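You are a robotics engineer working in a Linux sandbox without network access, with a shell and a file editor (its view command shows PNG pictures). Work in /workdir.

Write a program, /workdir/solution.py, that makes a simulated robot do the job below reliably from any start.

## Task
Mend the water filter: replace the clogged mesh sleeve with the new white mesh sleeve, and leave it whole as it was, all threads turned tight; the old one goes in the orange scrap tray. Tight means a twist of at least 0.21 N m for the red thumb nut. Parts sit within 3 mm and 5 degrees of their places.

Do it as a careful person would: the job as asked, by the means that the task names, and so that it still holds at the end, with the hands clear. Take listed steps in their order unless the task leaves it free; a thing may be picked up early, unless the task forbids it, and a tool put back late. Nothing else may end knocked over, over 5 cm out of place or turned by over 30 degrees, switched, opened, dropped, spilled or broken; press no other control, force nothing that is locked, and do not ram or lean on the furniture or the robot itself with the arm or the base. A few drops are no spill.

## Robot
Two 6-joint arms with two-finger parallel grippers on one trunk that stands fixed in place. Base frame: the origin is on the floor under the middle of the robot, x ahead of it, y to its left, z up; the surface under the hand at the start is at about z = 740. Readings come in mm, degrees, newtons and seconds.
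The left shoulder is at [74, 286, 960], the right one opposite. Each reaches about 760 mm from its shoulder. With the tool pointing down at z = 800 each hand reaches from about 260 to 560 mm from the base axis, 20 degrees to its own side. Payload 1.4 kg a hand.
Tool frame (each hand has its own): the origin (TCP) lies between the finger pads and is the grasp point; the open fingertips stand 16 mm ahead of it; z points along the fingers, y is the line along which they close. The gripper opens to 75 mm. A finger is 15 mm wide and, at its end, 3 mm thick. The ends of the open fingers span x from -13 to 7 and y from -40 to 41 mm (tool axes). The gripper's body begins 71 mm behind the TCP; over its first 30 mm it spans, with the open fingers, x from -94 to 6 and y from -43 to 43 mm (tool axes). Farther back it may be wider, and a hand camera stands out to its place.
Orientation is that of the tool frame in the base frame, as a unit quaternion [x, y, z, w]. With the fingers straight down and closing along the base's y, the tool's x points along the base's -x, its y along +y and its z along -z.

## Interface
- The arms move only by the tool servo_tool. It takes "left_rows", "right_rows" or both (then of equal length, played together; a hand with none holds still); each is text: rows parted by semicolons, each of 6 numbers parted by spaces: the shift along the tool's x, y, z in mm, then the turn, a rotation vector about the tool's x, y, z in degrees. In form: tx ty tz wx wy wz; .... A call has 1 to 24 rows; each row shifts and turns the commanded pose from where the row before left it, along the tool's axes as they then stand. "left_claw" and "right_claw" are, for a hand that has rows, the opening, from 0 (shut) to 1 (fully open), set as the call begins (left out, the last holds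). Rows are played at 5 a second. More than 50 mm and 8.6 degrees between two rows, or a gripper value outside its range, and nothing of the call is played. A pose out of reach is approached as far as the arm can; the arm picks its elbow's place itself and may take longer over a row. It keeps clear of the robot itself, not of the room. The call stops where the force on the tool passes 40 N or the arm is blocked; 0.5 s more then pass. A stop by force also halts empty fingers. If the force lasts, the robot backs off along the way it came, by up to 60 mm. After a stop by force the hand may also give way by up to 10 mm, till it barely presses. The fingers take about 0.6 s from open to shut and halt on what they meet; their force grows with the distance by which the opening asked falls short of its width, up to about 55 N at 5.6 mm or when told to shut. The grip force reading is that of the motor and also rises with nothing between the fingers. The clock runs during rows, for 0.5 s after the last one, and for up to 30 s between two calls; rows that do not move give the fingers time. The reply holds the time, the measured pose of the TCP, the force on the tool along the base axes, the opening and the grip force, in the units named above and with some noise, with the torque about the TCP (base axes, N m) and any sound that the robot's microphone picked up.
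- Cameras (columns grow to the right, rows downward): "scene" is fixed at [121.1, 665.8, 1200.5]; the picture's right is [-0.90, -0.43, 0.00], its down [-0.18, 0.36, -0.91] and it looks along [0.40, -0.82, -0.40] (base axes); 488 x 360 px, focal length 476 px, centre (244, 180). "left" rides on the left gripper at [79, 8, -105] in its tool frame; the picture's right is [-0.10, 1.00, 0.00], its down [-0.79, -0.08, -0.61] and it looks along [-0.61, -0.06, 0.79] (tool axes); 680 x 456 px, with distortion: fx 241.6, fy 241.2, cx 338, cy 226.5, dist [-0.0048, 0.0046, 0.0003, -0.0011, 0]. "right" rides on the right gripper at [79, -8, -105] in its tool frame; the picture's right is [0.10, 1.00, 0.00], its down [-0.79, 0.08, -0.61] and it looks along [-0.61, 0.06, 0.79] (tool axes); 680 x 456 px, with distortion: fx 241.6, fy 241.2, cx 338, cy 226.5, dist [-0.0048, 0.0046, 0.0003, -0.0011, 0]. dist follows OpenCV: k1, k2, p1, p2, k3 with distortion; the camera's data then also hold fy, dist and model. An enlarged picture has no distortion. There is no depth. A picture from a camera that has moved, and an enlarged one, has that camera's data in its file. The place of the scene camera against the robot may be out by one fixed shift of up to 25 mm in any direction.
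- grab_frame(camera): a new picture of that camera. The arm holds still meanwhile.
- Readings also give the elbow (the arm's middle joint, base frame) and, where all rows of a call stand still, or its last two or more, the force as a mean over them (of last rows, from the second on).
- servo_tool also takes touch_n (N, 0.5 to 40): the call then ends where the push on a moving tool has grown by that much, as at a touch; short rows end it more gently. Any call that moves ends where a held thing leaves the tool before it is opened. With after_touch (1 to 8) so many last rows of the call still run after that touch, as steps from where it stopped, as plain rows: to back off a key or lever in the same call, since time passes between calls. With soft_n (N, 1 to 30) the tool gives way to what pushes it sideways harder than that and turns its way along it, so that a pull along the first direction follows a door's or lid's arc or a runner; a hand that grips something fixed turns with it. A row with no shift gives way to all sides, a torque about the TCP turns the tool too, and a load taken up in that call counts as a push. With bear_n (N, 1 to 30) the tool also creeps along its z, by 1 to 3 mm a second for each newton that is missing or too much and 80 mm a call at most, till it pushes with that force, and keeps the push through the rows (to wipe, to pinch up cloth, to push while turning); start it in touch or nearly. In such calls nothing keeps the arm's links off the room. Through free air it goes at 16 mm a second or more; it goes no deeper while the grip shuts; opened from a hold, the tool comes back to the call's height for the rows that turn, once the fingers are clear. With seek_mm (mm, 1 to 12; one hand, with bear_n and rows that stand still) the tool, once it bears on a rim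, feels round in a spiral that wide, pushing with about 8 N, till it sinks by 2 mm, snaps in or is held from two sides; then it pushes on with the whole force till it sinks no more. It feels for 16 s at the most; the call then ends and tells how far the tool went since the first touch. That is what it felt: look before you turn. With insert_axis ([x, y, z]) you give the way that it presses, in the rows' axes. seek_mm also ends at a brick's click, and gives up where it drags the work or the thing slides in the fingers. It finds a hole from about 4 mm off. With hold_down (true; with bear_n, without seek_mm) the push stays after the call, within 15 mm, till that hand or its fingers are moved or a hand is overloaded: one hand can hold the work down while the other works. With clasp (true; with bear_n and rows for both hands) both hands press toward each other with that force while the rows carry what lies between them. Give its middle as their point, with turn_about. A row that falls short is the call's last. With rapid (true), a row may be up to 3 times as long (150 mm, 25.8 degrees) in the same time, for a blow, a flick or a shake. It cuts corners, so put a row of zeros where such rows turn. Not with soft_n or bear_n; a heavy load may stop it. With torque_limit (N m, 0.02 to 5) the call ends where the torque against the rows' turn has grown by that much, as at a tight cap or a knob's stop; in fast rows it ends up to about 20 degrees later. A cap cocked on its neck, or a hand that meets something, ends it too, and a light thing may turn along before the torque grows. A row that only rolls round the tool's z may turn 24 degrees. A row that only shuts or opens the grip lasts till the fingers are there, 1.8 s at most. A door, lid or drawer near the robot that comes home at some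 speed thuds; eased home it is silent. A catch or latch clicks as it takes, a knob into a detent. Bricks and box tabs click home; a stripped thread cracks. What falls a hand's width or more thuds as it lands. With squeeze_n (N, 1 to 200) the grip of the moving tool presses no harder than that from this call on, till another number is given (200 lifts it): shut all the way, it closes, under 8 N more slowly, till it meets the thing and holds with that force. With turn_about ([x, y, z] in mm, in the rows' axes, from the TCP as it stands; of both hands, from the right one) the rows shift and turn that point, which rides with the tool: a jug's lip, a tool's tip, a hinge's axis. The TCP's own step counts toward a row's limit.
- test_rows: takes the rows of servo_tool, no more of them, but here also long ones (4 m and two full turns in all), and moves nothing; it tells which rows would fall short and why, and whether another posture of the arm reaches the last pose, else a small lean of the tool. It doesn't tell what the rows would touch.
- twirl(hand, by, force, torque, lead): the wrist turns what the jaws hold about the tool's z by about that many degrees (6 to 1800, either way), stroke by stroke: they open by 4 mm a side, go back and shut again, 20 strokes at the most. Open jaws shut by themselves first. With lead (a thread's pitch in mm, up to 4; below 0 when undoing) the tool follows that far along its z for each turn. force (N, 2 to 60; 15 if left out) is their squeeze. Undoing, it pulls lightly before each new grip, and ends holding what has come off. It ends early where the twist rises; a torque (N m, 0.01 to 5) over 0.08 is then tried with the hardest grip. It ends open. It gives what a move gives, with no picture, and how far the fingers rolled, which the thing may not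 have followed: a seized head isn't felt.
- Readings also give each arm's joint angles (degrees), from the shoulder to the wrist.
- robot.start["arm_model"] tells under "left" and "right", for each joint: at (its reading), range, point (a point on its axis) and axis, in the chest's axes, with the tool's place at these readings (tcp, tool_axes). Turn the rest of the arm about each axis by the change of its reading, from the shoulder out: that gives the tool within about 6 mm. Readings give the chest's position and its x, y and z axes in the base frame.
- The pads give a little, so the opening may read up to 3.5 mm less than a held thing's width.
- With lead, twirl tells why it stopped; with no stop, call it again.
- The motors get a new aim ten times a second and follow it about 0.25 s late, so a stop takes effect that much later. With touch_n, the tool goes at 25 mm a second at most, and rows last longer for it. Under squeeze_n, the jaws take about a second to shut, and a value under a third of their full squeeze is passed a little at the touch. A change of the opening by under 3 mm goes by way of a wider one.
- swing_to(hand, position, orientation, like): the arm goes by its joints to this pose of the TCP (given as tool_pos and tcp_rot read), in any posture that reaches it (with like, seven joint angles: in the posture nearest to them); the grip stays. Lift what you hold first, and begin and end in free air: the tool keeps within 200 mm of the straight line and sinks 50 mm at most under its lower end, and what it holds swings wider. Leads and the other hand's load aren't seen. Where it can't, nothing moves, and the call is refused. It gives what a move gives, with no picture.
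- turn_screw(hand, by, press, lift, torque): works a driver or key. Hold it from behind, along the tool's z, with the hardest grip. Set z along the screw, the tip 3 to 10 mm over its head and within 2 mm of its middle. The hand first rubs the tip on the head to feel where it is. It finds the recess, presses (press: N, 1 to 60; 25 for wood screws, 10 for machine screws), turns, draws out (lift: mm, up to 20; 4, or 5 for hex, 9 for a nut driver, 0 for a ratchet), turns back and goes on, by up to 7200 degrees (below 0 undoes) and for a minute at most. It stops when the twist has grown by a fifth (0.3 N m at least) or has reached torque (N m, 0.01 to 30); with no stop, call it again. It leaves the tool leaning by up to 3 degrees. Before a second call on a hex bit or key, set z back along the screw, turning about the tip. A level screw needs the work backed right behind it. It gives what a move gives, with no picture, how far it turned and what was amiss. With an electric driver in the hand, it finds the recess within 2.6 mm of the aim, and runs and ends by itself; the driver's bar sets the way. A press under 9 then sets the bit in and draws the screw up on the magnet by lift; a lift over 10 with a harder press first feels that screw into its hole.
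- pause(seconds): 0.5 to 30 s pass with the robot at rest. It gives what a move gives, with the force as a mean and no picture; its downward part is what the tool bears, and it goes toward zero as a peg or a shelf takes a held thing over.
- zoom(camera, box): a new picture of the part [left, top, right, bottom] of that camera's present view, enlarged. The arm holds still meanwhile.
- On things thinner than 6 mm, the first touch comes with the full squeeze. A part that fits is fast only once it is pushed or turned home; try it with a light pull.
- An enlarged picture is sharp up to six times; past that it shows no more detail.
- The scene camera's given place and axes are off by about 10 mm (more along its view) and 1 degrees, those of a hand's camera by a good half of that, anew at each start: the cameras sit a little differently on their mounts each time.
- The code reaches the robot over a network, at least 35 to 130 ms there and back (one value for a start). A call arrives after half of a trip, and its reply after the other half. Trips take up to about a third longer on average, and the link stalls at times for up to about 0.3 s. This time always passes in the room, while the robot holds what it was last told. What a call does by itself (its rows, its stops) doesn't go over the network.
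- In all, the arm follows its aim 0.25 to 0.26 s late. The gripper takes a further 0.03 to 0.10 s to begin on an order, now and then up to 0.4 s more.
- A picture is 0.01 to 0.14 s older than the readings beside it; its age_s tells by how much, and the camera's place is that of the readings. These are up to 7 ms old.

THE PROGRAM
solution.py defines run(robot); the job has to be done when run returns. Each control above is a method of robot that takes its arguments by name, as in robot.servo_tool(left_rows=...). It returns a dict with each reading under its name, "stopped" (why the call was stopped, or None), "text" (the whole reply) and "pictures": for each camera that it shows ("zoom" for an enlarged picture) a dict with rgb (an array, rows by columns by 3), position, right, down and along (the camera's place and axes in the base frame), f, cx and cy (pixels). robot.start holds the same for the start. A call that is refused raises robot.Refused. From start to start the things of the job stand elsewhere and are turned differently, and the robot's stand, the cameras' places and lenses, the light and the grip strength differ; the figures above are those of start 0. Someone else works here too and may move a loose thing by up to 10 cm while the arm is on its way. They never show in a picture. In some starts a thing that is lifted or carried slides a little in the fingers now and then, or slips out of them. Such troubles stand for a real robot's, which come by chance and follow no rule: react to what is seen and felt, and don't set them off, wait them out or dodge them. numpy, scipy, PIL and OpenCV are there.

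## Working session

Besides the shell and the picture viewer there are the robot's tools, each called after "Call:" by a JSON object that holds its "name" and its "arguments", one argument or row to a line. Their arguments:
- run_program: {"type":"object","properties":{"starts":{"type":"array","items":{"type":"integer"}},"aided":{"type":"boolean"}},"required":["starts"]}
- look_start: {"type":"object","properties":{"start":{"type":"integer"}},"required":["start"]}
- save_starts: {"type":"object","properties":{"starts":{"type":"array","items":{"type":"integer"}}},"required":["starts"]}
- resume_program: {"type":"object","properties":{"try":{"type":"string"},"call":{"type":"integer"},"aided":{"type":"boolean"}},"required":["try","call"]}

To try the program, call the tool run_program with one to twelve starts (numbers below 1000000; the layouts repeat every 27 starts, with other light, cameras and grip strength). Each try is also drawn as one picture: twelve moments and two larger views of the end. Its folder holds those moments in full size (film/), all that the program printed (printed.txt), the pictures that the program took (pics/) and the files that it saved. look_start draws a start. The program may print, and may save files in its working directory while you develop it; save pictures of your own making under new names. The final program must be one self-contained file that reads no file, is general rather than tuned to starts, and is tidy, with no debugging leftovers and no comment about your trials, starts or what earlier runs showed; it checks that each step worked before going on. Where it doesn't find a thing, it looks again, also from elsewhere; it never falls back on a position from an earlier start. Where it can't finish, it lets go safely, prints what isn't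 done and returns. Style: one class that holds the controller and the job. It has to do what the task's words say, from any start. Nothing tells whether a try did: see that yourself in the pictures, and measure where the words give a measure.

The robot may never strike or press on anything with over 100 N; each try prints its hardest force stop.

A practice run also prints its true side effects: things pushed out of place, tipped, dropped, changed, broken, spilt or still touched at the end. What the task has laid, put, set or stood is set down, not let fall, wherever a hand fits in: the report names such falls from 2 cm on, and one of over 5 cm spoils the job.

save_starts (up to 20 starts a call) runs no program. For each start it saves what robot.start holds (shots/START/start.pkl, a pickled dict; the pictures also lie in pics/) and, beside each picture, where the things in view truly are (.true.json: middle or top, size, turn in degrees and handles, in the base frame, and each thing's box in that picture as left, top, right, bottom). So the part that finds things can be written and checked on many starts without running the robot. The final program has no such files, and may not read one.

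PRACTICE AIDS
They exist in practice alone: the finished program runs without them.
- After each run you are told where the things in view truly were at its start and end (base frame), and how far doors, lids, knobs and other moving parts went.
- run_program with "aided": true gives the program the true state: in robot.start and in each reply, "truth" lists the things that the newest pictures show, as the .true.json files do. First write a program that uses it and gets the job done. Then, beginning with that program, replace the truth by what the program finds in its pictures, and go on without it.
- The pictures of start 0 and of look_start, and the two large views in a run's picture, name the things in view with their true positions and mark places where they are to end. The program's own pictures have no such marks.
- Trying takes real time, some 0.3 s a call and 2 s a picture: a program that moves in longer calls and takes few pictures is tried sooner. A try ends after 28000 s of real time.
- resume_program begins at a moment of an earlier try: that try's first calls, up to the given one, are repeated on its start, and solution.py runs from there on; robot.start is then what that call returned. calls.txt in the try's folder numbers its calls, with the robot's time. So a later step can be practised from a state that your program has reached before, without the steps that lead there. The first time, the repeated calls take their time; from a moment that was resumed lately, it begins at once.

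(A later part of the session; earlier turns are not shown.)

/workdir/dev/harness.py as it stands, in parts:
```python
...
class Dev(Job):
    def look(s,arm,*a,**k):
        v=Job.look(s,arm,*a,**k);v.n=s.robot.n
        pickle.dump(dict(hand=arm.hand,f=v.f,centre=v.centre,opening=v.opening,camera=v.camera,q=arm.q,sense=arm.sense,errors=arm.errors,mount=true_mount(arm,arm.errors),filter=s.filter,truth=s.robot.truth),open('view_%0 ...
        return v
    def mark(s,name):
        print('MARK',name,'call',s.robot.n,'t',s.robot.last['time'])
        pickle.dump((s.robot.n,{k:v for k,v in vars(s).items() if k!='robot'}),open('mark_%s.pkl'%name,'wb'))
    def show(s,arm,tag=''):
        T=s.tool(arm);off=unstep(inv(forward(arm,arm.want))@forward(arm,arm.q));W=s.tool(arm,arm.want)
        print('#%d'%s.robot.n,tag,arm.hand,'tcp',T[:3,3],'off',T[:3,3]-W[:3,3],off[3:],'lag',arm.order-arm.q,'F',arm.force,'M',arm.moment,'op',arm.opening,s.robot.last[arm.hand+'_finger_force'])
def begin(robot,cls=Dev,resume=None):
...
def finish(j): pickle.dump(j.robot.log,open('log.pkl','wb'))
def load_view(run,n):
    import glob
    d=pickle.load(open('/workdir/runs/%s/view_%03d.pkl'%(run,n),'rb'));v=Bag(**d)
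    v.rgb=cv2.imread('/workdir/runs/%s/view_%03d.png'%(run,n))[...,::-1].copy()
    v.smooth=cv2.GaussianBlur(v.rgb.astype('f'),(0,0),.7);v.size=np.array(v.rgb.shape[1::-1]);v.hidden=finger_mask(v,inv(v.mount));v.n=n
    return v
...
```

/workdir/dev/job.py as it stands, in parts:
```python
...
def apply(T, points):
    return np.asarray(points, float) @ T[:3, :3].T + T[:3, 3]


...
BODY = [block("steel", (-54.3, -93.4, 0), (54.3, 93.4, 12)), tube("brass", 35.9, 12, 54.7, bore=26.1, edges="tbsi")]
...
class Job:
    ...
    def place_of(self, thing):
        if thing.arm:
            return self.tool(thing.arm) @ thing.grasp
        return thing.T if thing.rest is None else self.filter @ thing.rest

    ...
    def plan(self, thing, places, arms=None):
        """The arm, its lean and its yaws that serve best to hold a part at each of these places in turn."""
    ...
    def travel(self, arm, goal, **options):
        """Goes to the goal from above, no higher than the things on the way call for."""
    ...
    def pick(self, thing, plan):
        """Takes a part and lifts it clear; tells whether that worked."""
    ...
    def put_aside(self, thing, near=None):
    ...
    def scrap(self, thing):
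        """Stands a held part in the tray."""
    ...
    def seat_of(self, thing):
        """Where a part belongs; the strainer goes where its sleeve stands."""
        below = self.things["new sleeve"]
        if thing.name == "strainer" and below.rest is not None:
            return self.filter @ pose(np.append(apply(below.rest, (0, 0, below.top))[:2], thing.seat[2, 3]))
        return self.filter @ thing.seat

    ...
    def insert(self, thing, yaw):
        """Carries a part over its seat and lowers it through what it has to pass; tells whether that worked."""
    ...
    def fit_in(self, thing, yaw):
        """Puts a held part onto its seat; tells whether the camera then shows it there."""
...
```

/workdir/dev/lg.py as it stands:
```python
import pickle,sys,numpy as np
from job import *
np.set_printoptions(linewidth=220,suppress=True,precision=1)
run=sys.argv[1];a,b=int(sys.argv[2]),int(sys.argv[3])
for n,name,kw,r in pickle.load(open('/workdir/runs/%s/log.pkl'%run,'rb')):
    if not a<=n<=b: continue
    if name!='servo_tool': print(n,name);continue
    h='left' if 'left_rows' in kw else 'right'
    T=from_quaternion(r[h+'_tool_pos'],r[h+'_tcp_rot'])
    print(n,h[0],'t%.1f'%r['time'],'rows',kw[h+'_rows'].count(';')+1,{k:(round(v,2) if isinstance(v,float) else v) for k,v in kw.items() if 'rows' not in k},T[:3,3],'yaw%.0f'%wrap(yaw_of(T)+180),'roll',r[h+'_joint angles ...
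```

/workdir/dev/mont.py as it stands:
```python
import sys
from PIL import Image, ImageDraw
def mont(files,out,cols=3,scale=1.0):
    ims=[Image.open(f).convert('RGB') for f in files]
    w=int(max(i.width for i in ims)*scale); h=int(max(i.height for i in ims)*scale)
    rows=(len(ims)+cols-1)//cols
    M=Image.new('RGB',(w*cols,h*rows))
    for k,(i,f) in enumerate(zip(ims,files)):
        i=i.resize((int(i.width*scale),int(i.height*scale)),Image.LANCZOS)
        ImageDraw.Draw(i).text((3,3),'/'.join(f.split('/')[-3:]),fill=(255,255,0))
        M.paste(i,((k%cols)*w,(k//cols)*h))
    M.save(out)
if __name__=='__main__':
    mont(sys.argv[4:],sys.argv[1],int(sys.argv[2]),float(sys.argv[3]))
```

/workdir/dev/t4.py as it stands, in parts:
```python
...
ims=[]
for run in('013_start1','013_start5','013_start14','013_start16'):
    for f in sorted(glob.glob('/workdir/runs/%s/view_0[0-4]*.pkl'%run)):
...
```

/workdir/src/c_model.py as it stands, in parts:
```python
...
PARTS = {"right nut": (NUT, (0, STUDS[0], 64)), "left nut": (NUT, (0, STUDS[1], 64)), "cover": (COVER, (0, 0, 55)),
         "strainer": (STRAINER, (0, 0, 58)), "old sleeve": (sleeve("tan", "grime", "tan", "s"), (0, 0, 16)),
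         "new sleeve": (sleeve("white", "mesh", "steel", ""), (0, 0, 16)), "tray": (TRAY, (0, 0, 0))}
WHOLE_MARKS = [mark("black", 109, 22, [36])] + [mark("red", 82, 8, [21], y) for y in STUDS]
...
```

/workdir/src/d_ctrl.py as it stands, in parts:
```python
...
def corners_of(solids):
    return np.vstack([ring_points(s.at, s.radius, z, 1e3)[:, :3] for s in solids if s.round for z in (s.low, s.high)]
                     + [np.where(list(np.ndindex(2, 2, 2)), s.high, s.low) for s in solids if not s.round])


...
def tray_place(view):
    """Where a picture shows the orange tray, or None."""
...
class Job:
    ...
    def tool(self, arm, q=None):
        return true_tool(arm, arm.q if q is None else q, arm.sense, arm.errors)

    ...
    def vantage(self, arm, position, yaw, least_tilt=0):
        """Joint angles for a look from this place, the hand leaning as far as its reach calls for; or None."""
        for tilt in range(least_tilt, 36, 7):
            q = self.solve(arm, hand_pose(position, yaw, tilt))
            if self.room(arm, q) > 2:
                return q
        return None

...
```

View /workdir/dev/m.png

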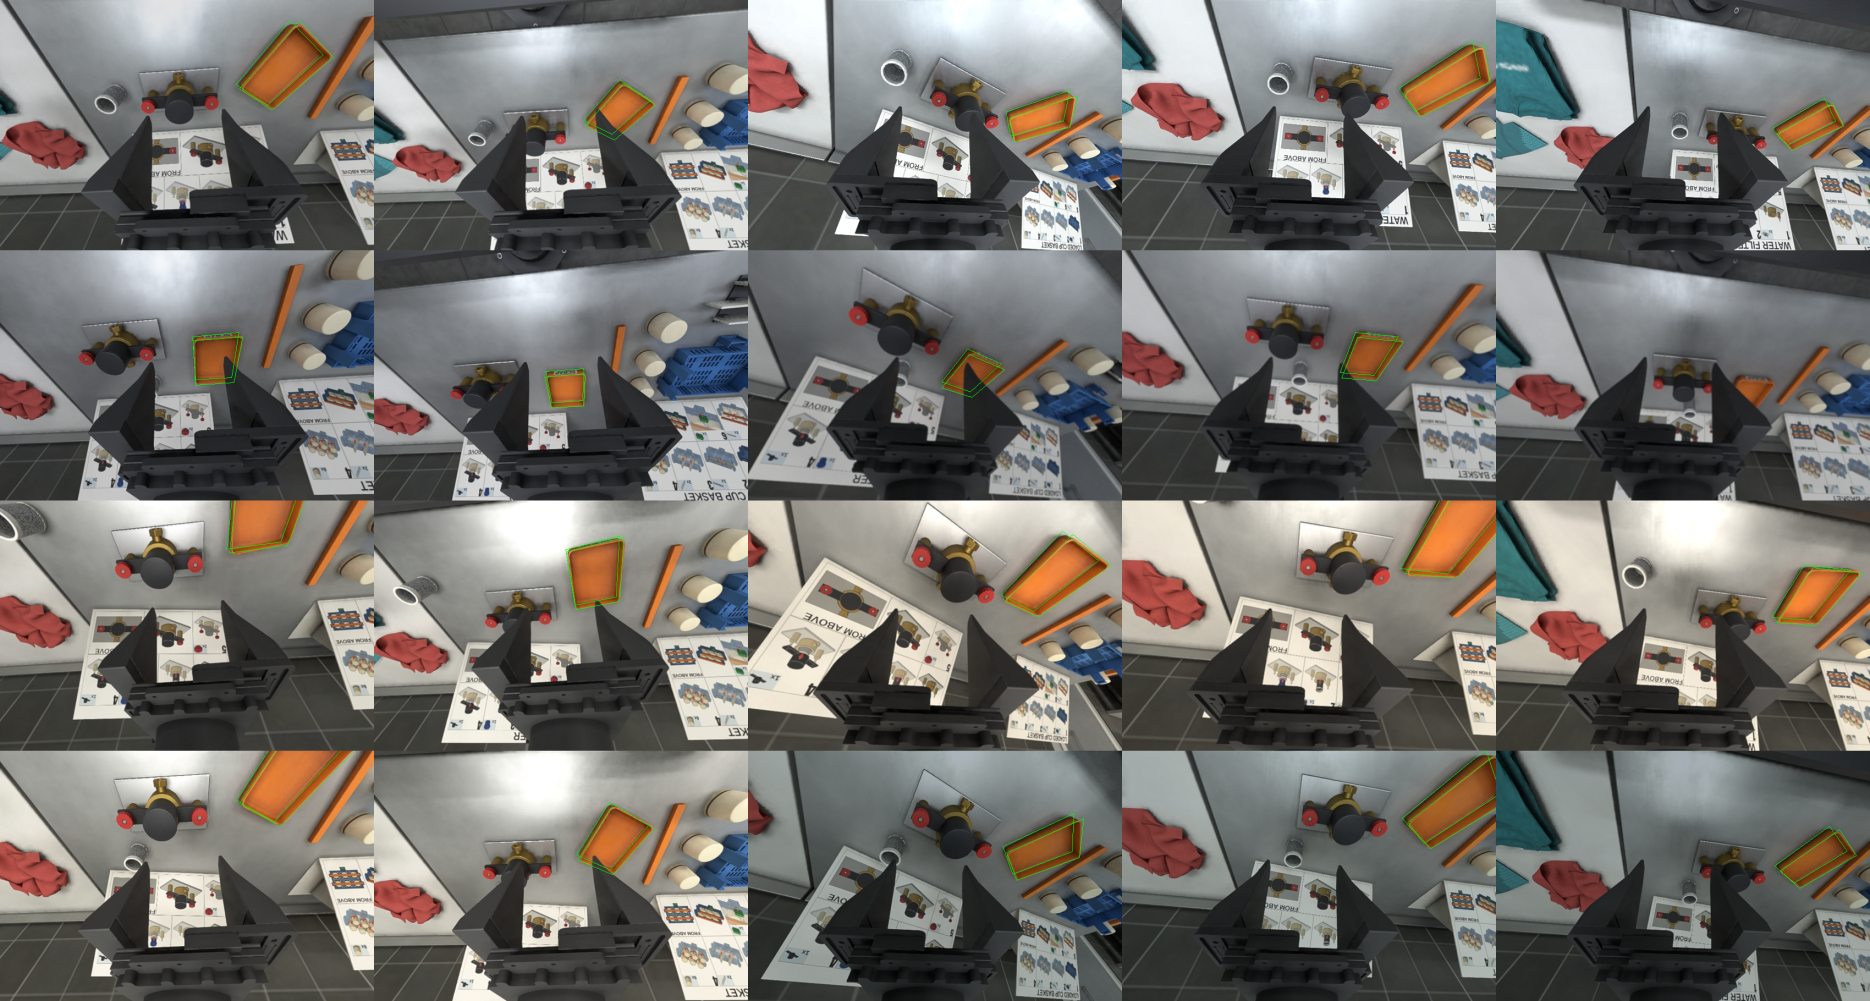

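```bash
cd /workdir; cat > solution.py <<'E'
import sys,traceback; sys.path.insert(0,'/workdir/dev')
from harness import *
def run(robot):
    j=begin(robot,resume=('013_start1','open'))
    try: go(j)
    except Exception: traceback.print_exc(file=sys.stdout)
    finally: finish(j)
def pl(j,t,places,arms=None):
    p=j.plan(t,places,arms);print(t.name,p.arm.hand,p.merit,p.tilt,p.yaws);return p
def go(j):
    T=j.things
    T['tray'].T=tray_place(load_view('013_start1',17))
    t=T['strainer'];p=pl(j,t,[j.place_of(t)]);assert j.pick(t,p);j.show(p.arm);assert j.put_aside(t);j.look(p.arm,apply(t.T,corners_of(t.solids)));j.mark('str')
    t=T['old sleeve'];p=pl(j,t,[j.place_of(t),T['tray'].T]);assert j.pick(t,p);j.show(p.arm);assert j.scrap(t);j.mark('scrap')
    a=p.arm
    for x,y,z,yaw,tilt in((40,0,150,0,10),(-20,20,150,-30,15)):
        q=j.vantage(a,apply(j.filter,(x,y,z)),yaw,tilt)
        if q is not None: j.travel(a,j.tool(a,q));j.look(a,apply(j.filter,corners_of(BODY[1:2])),5)
    for n in('new sleeve','strainer','cover'):
        t=T[n];p=pl(j,t,[j.place_of(t),j.seat_of(t)]);assert j.pick(t,p);j.show(p.arm);j.mark('p'+n[:3]);print(j.fit_in(t,p.yaws[1]));j.mark('i'+n[:3])
        assert t.arm is None
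E
```

```text
(no output)
```

Call:
{"name": "resume_program", "arguments": {
  "try": "013_start1",
  "call": 147
}}

```text
start 1: the program ran to its end; ended at 543 s after 159 calls; force stops 0; side effects: none; picture: runs/014_start1/film.png
truly, at the start (base frame, mm): 
truly, at the end (base frame, mm): white mesh sleeve middle [439.0, 59.0, 792.0], turned 53.0 degrees; filter cover middle [440.0, 60.0, 822.0], turned -90.0 degrees; red thumb nut middle [307.0, 114.0, 749.0], turned 165.0 degrees; red thumb nut middle [311.0, -18.0, 749.0], turned -102.0 degrees; clogged mesh sleeve middle [406.0, 297.0, 780.0], turned -60.0 degrees; scrap tray top [404.0, 297.0, 744.0], turned -123.0 degrees; filter body middle [440.0, 60.0, 781.0], turned -90.0 degrees; filter leaflet middle [672.0, 99.0, 873.0], turned -89.0 degrees; folded teal t-shirt middle [360.0, -512.0, 771.0], turned -89.0 degrees; orange scrap tray middle [404.0, 297.0, 755.0], turned -123.0 degrees; folded teal t-shirt middle [363.0, -508.0, 750.0], turned -91.0 degrees; hold-down bar middle [430.0, 445.0, 748.0], turned 2.0 degrees; red tea towel middle [630.0, -419.0, 758.0]
strainer left 1.9483951205302912 15 (np.float64(-33.45257570686801),)
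#158  left tcp [445.94  46.64 892.12] off [-0.01  0.43 -0.73] [-0.26  0.41 -0.28] lag [ 0.14 -1.32 -0.47  0.46  0.17  0.2 ] F [ 0.4  0.5 -2. ] M [-0.02 -0.07  0.  ] op 43.5 50.9
MARK str call 168 t 346.2
old sleeve left 1.5389487484780489 15 (np.float64(-33.54155264003115), np.float64(-3.2686607146019484))
#177  left tcp [447.14  45.77 872.63] off [ 0.41  1.54 -1.83] [-0.18  0.75 -0.41] lag [-0.09 -1.64 -0.18  0.14  0.19  0.1 ] F [ 0.1  0.1 -2. ] M [-0.04 -0.03  0.01] op 44.8 51.0
MARK scrap call 188 t 379.9
new sleeve left 1.3524594190380694 25 (np.float64(-48.76775292136511), np.float64(-33.47530295380773))
#207  left tcp [ 432.59 -122.5   817.28] off [-0.88  2.16 -4.09] [0.07 0.91 0.12] lag [-0.15 -1.6  -0.44  0.19 -0.06 -0.21] F [ 0.6 -0.8 -1.2] M [0.01 0.01 0.02] op 44.7 51.1
MARK pnew call 207 t 406.4
new sleeve sits [ 0.25 -0.92 -0.09] 0.3600768683932513 17.496156976271568
True
MARK inew call 231 t 437.4
strainer left 2.0733118469298066 15 (np.float64(-84.35721025603236), np.float64(-33.60190070205966))
#241  left tcp [253.68  30.88 808.73] off [ 0.52 -1.44  1.16] [0.02 0.05 0.15] lag [ 0.18 -1.07 -0.41  0.51 -0.42  0.21] F [ 0.1 -0.3 -1.1] M [-0.01 -0.07  0.02] op 43.8 50.7
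MARK pstr call 241 t 451.8
strainer sits [ 0.01 -2.06  0.92] 1.533355279899559 -1.1188875708262351
True
MARK istr call 259 t 474.9
cover left 1.829943986223411 15 (np.float64(-122.38896444865182), np.float64(13.22883735559363))
#268  left tcp [ 298.03 -126.2   795.48] off [-0.99  1.94 -3.21] [ 0.35  0.59 -0.45] lag [ 0.11 -1.37 -0.91  0.75 -0.28  0.07] F [ 1.5  0.8 -0.9] M [-0.04 -0.05 -0.04] op 57.7 51.0
MARK pcov call 268 t 490.6
cover sits [ 0.35 -0.25 -0.02] 0.39129142252733845 -0.0012265373699060695
True
MARK icov call 306 t 542.5
```

```bash
cd /workdir; ls runs/014_start1/fit* | xargs -n1 basename | tr '\n' ' '; python3 dev/mont.py dev/m.png 4 0.7 runs/014_start1/fit_1[5-9]*.jpg runs/014_start1/view_168.png runs/014_start1/view_19[0-7].png
```

```text
fit_152_1.jpg fit_154_1.jpg fit_158_1.jpg fit_162_1.jpg fit_171_1.jpg fit_173_1.jpg fit_177_1.jpg fit_182_1.jpg fit_197_1.jpg fit_202_1.jpg fit_206_1.jpg fit_207_1.jpg fit_212_1.jpg fit_213_1.jpg fit_218_1.jpg fit_219_1.jpg fit_223_1.jpg fit_224_1.jpg fit_230_1.jpg fit_231_1.jpg fit_235_1.jpg fit_237_1.jpg fit_241_1.jpg fit_245_1.jpg fit_246_1.jpg fit_251_1.jpg fit_252_1.jpg fit_258_1.jpg fit_259_1.jpg fit_262_1.jpg fit_264_1.jpg fit_268_1.jpg fit_273_1.jpg fit_274_1.jpg fit_279_1.jpg fit_280_1.jpg fit_283_1.jpg fit_284_1.jpg fit_286_1.jpg fit_287_1.jpg fit_292_1.jpg fit_293_1.jpg fit_298_1.jpg fit_299_1.jpg fit_305_1.jpg fit_306_1.jpg 
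```

View /workdir/dev/m.png

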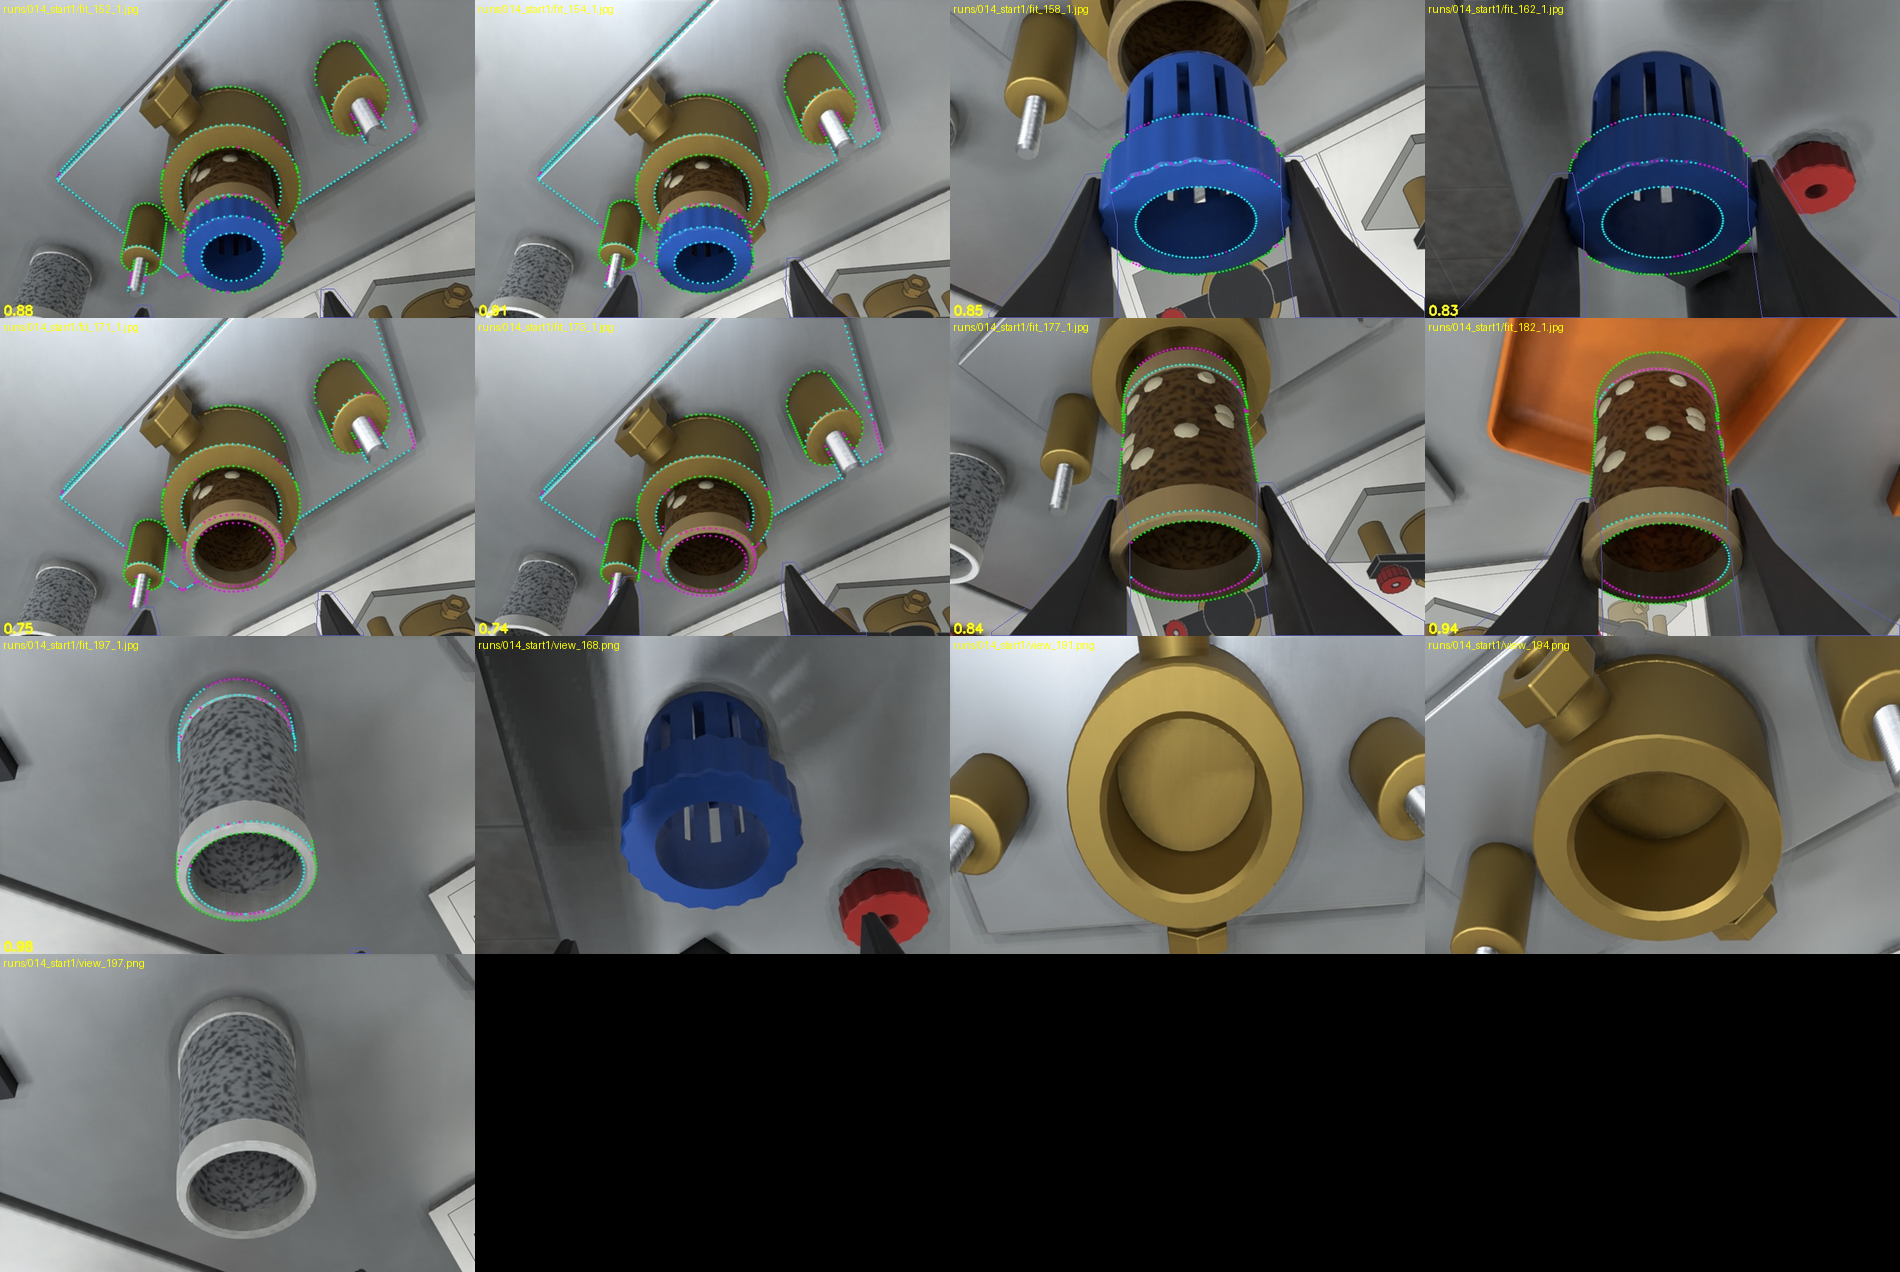

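```bash
cd /workdir; python3 dev/mont.py dev/m.png 5 0.58 runs/014_start1/fit_2[0-9]*.jpg runs/014_start1/fit_3*.jpg; cd dev; python3 lg.py 014_start1 195 310 | cut -c1-200
```

```text
195 l t392.1 rows 9 {'left_claw': 0.93} [ 426.7 -121.5  867.9] yaw-50 roll -0.5 F [1.0, -0.9, 0.7] M [0.04, 0.01, 0.03] op 69.9 0.0 
196 swing_to
197 zoom
198 l t395.0 rows 7 {} [ 426.9 -116.7  841.5] yaw-49 roll -0.5 F [0.0, -0.1, 1.5] M [0.0, -0.01, 0.03] op 69.9 0.0 
199 l t397.0 rows 7 {} [ 431.1 -112.6  840.6] yaw-49 roll -0.8 F [0.2, 0.1, 0.4] M [0.02, 0.03, 0.03] op 69.9 0.1 
200 l t399.0 rows 7 {} [ 428.7 -116.   841.1] yaw-49 roll -0.2 F [0.3, 0.3, 0.3] M [0.03, 0.07, -0.01] op 69.9 0.1 
201 l t401.0 rows 7 {} [ 425.6 -118.9  841.8] yaw-49 roll 0.2 F [0.6, -0.7, 1.0] M [0.01, 0.03, -0.03] op 69.9 0.0 
202 zoom
203 l t403.3 rows 7 {} [ 428.2 -117.2  812.5] yaw-49 roll -0.3 F [0.2, 0.7, 0.5] M [0.03, 0.02, 0.01] op 69.9 0.0 
204 l t404.9 rows 4 {'left_claw': 0.0} [ 428.6 -117.2  812. ] yaw-49 roll -0.5 F [0.0, -2.1, 3.5] M [0.08, 0.08, 0.03] op 44.7 50.8 
205 l t406.4 rows 5 {} [ 427.5 -115.   822.8] yaw-49 roll -0.5 F [0.6, -0.8, -1.2] M [0.01, 0.01, 0.02] op 44.7 51.1 
206 zoom
207 zoom
208 l t408.7 rows 5 {} [ 427.9 -114.3  905.4] yaw-49 roll -0.6 F [-2.3, 2.9, -0.6] M [-0.02, -0.05, 0.0] op 44.7 50.8 
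209 l t411.2 rows 10 {} [436.8  53.7 904.3] yaw-33 roll -0.1 F [3.1, -2.2, 0.5] M [0.05, 0.03, 0.02] op 44.7 50.9 
210 swing_to
211 l t413.2 rows 3 {} [439.5  52.7 888.1] yaw-33 roll -0.1 F [-0.6, -0.2, 0.7] M [0.01, 0.02, -0.04] op 44.7 50.3 
212 zoom
213 zoom
214 l t415.3 rows 6 {} [436.7  56.4 868.8] yaw-34 roll -0.5 F [0.5, 0.4, 0.5] M [0.03, 0.01, 0.01] op 44.7 50.5 
215 l t417.3 rows 7 {} [437.6  55.3 869.7] yaw-34 roll -0.8 F [0.3, -0.1, -0.1] M [0.05, 0.01, 0.03] op 44.7 50.5 
216 l t419.3 rows 7 {} [439.3  53.3 870.4] yaw-34 roll -0.9 F [-0.2, -0.7, 1.2] M [0.02, 0.0, -0.01] op 44.7 51.3 
217 l t421.3 rows 7 {} [437.6  55.7 869.6] yaw-34 roll -0.9 F [-0.7, -0.4, 1.4] M [0.01, 0.01, 0.02] op 44.7 51.7 
218 zoom
219 zoom
220 l t423.6 rows 6 {} [438.5  53.4 868.1] yaw-34 roll -0.6 F [0.8, 0.6, 0.3] M [0.0, 0.05, -0.03] op 44.7 50.8 
221 l t425.5 rows 7 {} [436.7  52.3 867.9] yaw-34 roll -0.2 F [-0.5, 0.4, 0.7] M [0.0, 0.05, -0.02] op 44.7 51.1 
222 l t427.5 rows 7 {} [437.7  52.  869. ] yaw-34 roll -0.2 F [-0.3, 0.4, -0.5] M [0.02, 0.0, 0.0] op 44.7 50.5 
223 zoom
224 zoom
225 l t429.9 rows 7 {} [438.   52.  853.6] yaw-34 roll -0.2 F [-0.2, -0.1, 0.9] M [-0.04, 0.02, 0.02] op 44.7 50.7 
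226 l t433.5 rows 15 {} [439.3  51.4 824.7] yaw-34 roll -0.2 F [0.2, 1.2, 4.5] M [-0.02, 0.06, -0.01] op 44.7 50.5 
227 l t434.5 rows 2 {} [439.3  50.9 826.4] yaw-34 roll -0.2 F [-0.6, 0.5, -0.5] M [-0.04, -0.04, -0.03] op 44.7 51.3 
228 l t435.6 rows 2 {'left_claw': 0.82} [439.4  50.9 826.5] yaw-34 roll -0.2 F [-0.1, 1.2, -0.6] M [-0.03, 0.03, 0.0] op 61.6 0.0 
229 l t437.4 rows 6 {} [439.5  51.2 866.9] yaw-34 roll -0.2 F [-0.6, 0.5, -1.4] M [-0.01, 0.0, -0.04] op 61.6 0.1 
230 zoom
231 zoom
232 l t442.7 rows 12 {'left_claw': 0.91} [243.6  35.4 857.6] yaw-85 roll -28.2 F [1.1, -0.8, 0.1] M [0.01, 0.0, 0.05] op 68.6 0.1 
233 swing_to
234 l t444.7 rows 3 {} [242.   31.5 835.1] yaw-85 roll -28.1 F [-0.2, 0.4, 0.4] M [0.07, 0.01, 0.0] op 68.6 0.0 
235 zoom
236 l t446.9 rows 7 {} [241.5  31.  808.9] yaw-85 roll -28.1 F [0.7, 0.2, 1.5] M [0.07, 0.0, -0.02] op 68.6 0.1 
237 zoom
238 l t448.5 rows 4 {} [241.5  30.6 792.4] yaw-85 roll -27.9 F [0.3, -0.5, 0.5] M [0.03, 0.04, 0.01] op 68.6 0.0 
239 l t450.2 rows 4 {'left_claw': 0.0} [241.7  31.  792.2] yaw-85 roll -27.8 F [0.4, -0.5, 3.3] M [0.1, 0.04, 0.0] op 43.8 51.8 
240 l t451.8 rows 5 {} [242.6  29.3 811.1] yaw-85 roll -27.8 F [0.1, -0.3, -1.1] M [-0.01, -0.07, 0.02] op 43.8 50.7 
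241 zoom
242 l t453.9 rows 4 {} [241.6  31.2 860.9] yaw-85 roll -27.9 F [0.2, -1.2, -1.3] M [-0.01, -0.03, 0.0] op 43.8 51.2 
243 l t456.9 rows 12 {} [435.6  54.3 902.3] yaw-34 roll -0.4 F [-2.4, 2.0, -0.8] M [-0.02, 0.01, -0.05] op 43.8 50.7 
244 swing_to
245 zoom
246 zoom
247 l t460.0 rows 6 {} [436.9  55.9 882.4] yaw-33 roll -0.1 F [0.1, -0.3, -0.4] M [-0.02, 0.0, -0.03] op 43.8 51.0 
248 l t462.0 rows 7 {} [437.5  54.9 884. ] yaw-33 roll -0.1 F [-0.9, -0.4, 0.7] M [0.03, 0.05, -0.05] op 43.8 51.3 
249 l t464.0 rows 7 {} [436.6  52.2 884.5] yaw-34 roll 0.0 F [0.3, 0.8, 0.4] M [0.0, 0.01, -0.01] op 43.8 50.5 
250 l t465.8 rows 6 {} [436.2  52.3 882.3] yaw-34 roll -0.2 F [0.7, -0.7, 0.8] M [0.01, 0.03, -0.01] op 43.8 51.0 
251 zoom
252 zoom
253 l t468.0 rows 6 {} [436.   51.7 871.6] yaw-34 roll -0.2 F [-0.3, 0.2, 1.0] M [0.03, 0.03, 0.0] op 43.8 51.3 
254 l t471.0 rows 12 {} [436.4  51.4 849.3] yaw-34 roll -0.1 F [1.7, 0.1, 7.2] M [0.09, 0.22, 0.01] op 43.8 50.9 
255 l t472.0 rows 2 {} [436.4  51.1 850.7] yaw-34 roll -0.1 F [-0.1, 0.0, -0.7] M [0.0, 0.01, -0.02] op 43.8 50.8 
256 l t473.1 rows 2 {'left_claw': 0.81} [436.4  51.1 850.8] yaw-34 roll -0.1 F [1.9, 0.4, 0.3] M [-0.01, 0.01, -0.03] op 60.9 0.0 
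257 l t474.9 rows 6 {} [435.5  51.9 891.6] yaw-34 roll -0.2 F [0.0, -0.3, -0.9] M [-0.04, -0.03, 0.0] op 60.9 0.1 
258 zoom
259 zoom
260 l t481.5 rows 19 {'left_claw': 1.0} [ 293.3 -126.4  853.4] yaw-123 roll -60.5 F [-2.1, 2.9, -0.3] M [0.01, -0.02, 0.04] op 75.1 0.0 
261 swing_to
262 zoom
263 l t484.7 rows 8 {} [ 290.2 -128.4  821.5] yaw-124 roll -60.1 F [-0.1, 0.0, 1.1] M [0.02, 0.02, 0.04] op 75.1 0.0 
264 zoom
265 l t487.2 rows 8 {} [ 289.1 -128.   784.8] yaw-123 roll -59.6 F [-0.2, 0.4, 0.2] M [0.02, 0.02, -0.01] op 75.1 0.1 
266 l t489.0 rows 5 {'left_claw': 0.0} [ 289.4 -128.   784.8] yaw-123 roll -59.6 F [-0.8, 0.9, 2.2] M [-0.12, -0.09, 0.03] op 57.7 50.9 
267 l t490.6 rows 5 {} [ 289.  -127.6  798. ] yaw-123 roll -59.6 F [1.5, 0.8, -0.9] M [-0.04, -0.05, -0.04] op 57.7 51.0 
268 zoom
269 l t493.0 rows 6 {} [ 289.7 -127.2  886.7] yaw-123 roll -59.6 F [0.2, 0.8, -2.2] M [-0.03, -0.01, -0.03] op 57.7 51.0 
270 l t498.4 rows 24 {} [424.9  38.5 901.6] yaw3 roll 37.3 F [-2.0, 0.0, -1.5] M [-0.02, 0.01, -0.01] op 57.7 50.5 
271 l t500.2 rows 6 {} [437.8  52.1 903.8] yaw13 roll 45.0 F [2.6, -1.0, -0.8] M [0.01, -0.01, -0.06] op 57.7 50.2 
272 swing_to
273 zoom
274 zoom
275 l t503.3 rows 6 {} [436.9  54.8 887.3] yaw15 roll 46.4 F [0.2, -1.1, 0.3] M [-0.01, 0.09, -0.03] op 57.7 50.7 
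276 l t505.3 rows 7 {} [438.3  56.1 889.7] yaw14 roll 45.7 F [1.0, 0.1, -0.3] M [0.04, 0.06, 0.06] op 57.7 50.6 
277 l t507.3 rows 7 {} [437.9  51.5 890.2] yaw15 roll 46.5 F [-0.3, 0.3, -0.5] M [0.01, 0.05, -0.01] op 57.7 51.2 
278 l t509.3 rows 7 {} [435.8  51.6 887.8] yaw14 roll 46.3 F [-0.6, 1.2, -0.9] M [0.04, 0.01, -0.01] op 57.7 50.9 
279 zoom
280 zoom
281 l t511.7 rows 6 {} [434.2  51.7 883.1] yaw14 roll 46.4 F [0.9, 0.0, 0.3] M [0.0, 0.03, 0.0] op 57.7 50.8 
282 l t513.6 rows 7 {} [437.9  53.7 889.6] yaw15 roll 46.3 F [-0.3, -0.5, -0.2] M [-0.01, 0.0, 0.01] op 57.7 51.2 
283 zoom
284 zoom
285 l t516.4 rows 8 {} [438.   54.3 874.9] yaw15 roll 46.3 F [0.2, 0.0, -0.5] M [-0.02, 0.0, 0.04] op 57.7 51.0 
286 zoom
287 zoom
288 l t518.7 rows 6 {} [437.3  54.9 866.5] yaw15 roll 46.7 F [0.2, 0.4, -0.2] M [0.0, 0.0, 0.0] op 57.7 50.9 
289 l t520.7 rows 7 {} [436.2  53.3 868.3] yaw14 roll 46.0 F [0.2, 0.6, 0.2] M [-0.01, 0.03, 0.04] op 57.7 50.8 
290 l t522.7 rows 7 {} [435.   51.2 867.7] yaw14 roll 46.1 F [-0.5, 0.8, 0.4] M [0.01, 0.02, -0.03] op 57.7 50.8 
291 l t524.7 rows 7 {} [437.4  52.3 869.6] yaw15 roll 46.5 F [-0.5, -0.9, 0.2] M [0.03, 0.03, -0.03] op 57.7 50.5 
292 zoom
293 zoom
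294 l t527.1 rows 6 {} [437.   55.6 864.3] yaw15 roll 45.9 F [-0.3, -1.4, 0.8] M [0.01, 0.05, -0.04] op 57.7 51.0 
295 l t529.1 rows 7 {} [437.6  53.  869.3] yaw14 roll 45.7 F [0.2, 0.6, 0.0] M [0.02, -0.03, 0.01] op 57.7 50.6 
296 l t530.9 rows 6 {} [434.5  49.9 866.2] yaw14 roll 46.6 F [0.6, 0.4, -1.1] M [0.01, 0.02, -0.02] op 57.7 51.2 
297 l t532.9 rows 7 {} [437.1  53.8 868.5] yaw14 roll 46.1 F [0.2, -0.9, 0.1] M [0.02, -0.01, 0.04] op 57.7 50.4 
298 zoom
299 zoom
300 l t535.5 rows 7 {} [438.3  52.8 856.6] yaw15 roll 46.2 F [0.1, -0.1, 0.7] M [0.01, 0.02, 0.0] op 57.7 50.4 
301 l t538.5 rows 12 {} [438.3  53.  836.2] yaw15 roll 46.1 F [0.3, -0.2, 4.6] M [-0.2, -0.04, 0.0] op 57.7 51.2 
302 l t539.5 rows 2 {} [438.5  53.4 837.8] yaw15 roll 46.1 F [1.6, -1.4, -1.4] M [0.01, 0.02, 0.03] op 57.7 50.7 
303 l t540.7 rows 2 {'left_claw': 1.0} [438.7  53.7 837.8] yaw15 roll 46.1 F [0.5, -1.2, -0.4] M [0.03, 0.03, 0.01] op 74.8 0.1 
304 l t542.5 rows 6 {} [439.1  53.8 879.8] yaw15 roll 46.0 F [-0.1, -0.4, -0.3] M [-0.05, 0.02, 0.03] op 74.8 0.1 
305 zoom
306 zoom
```

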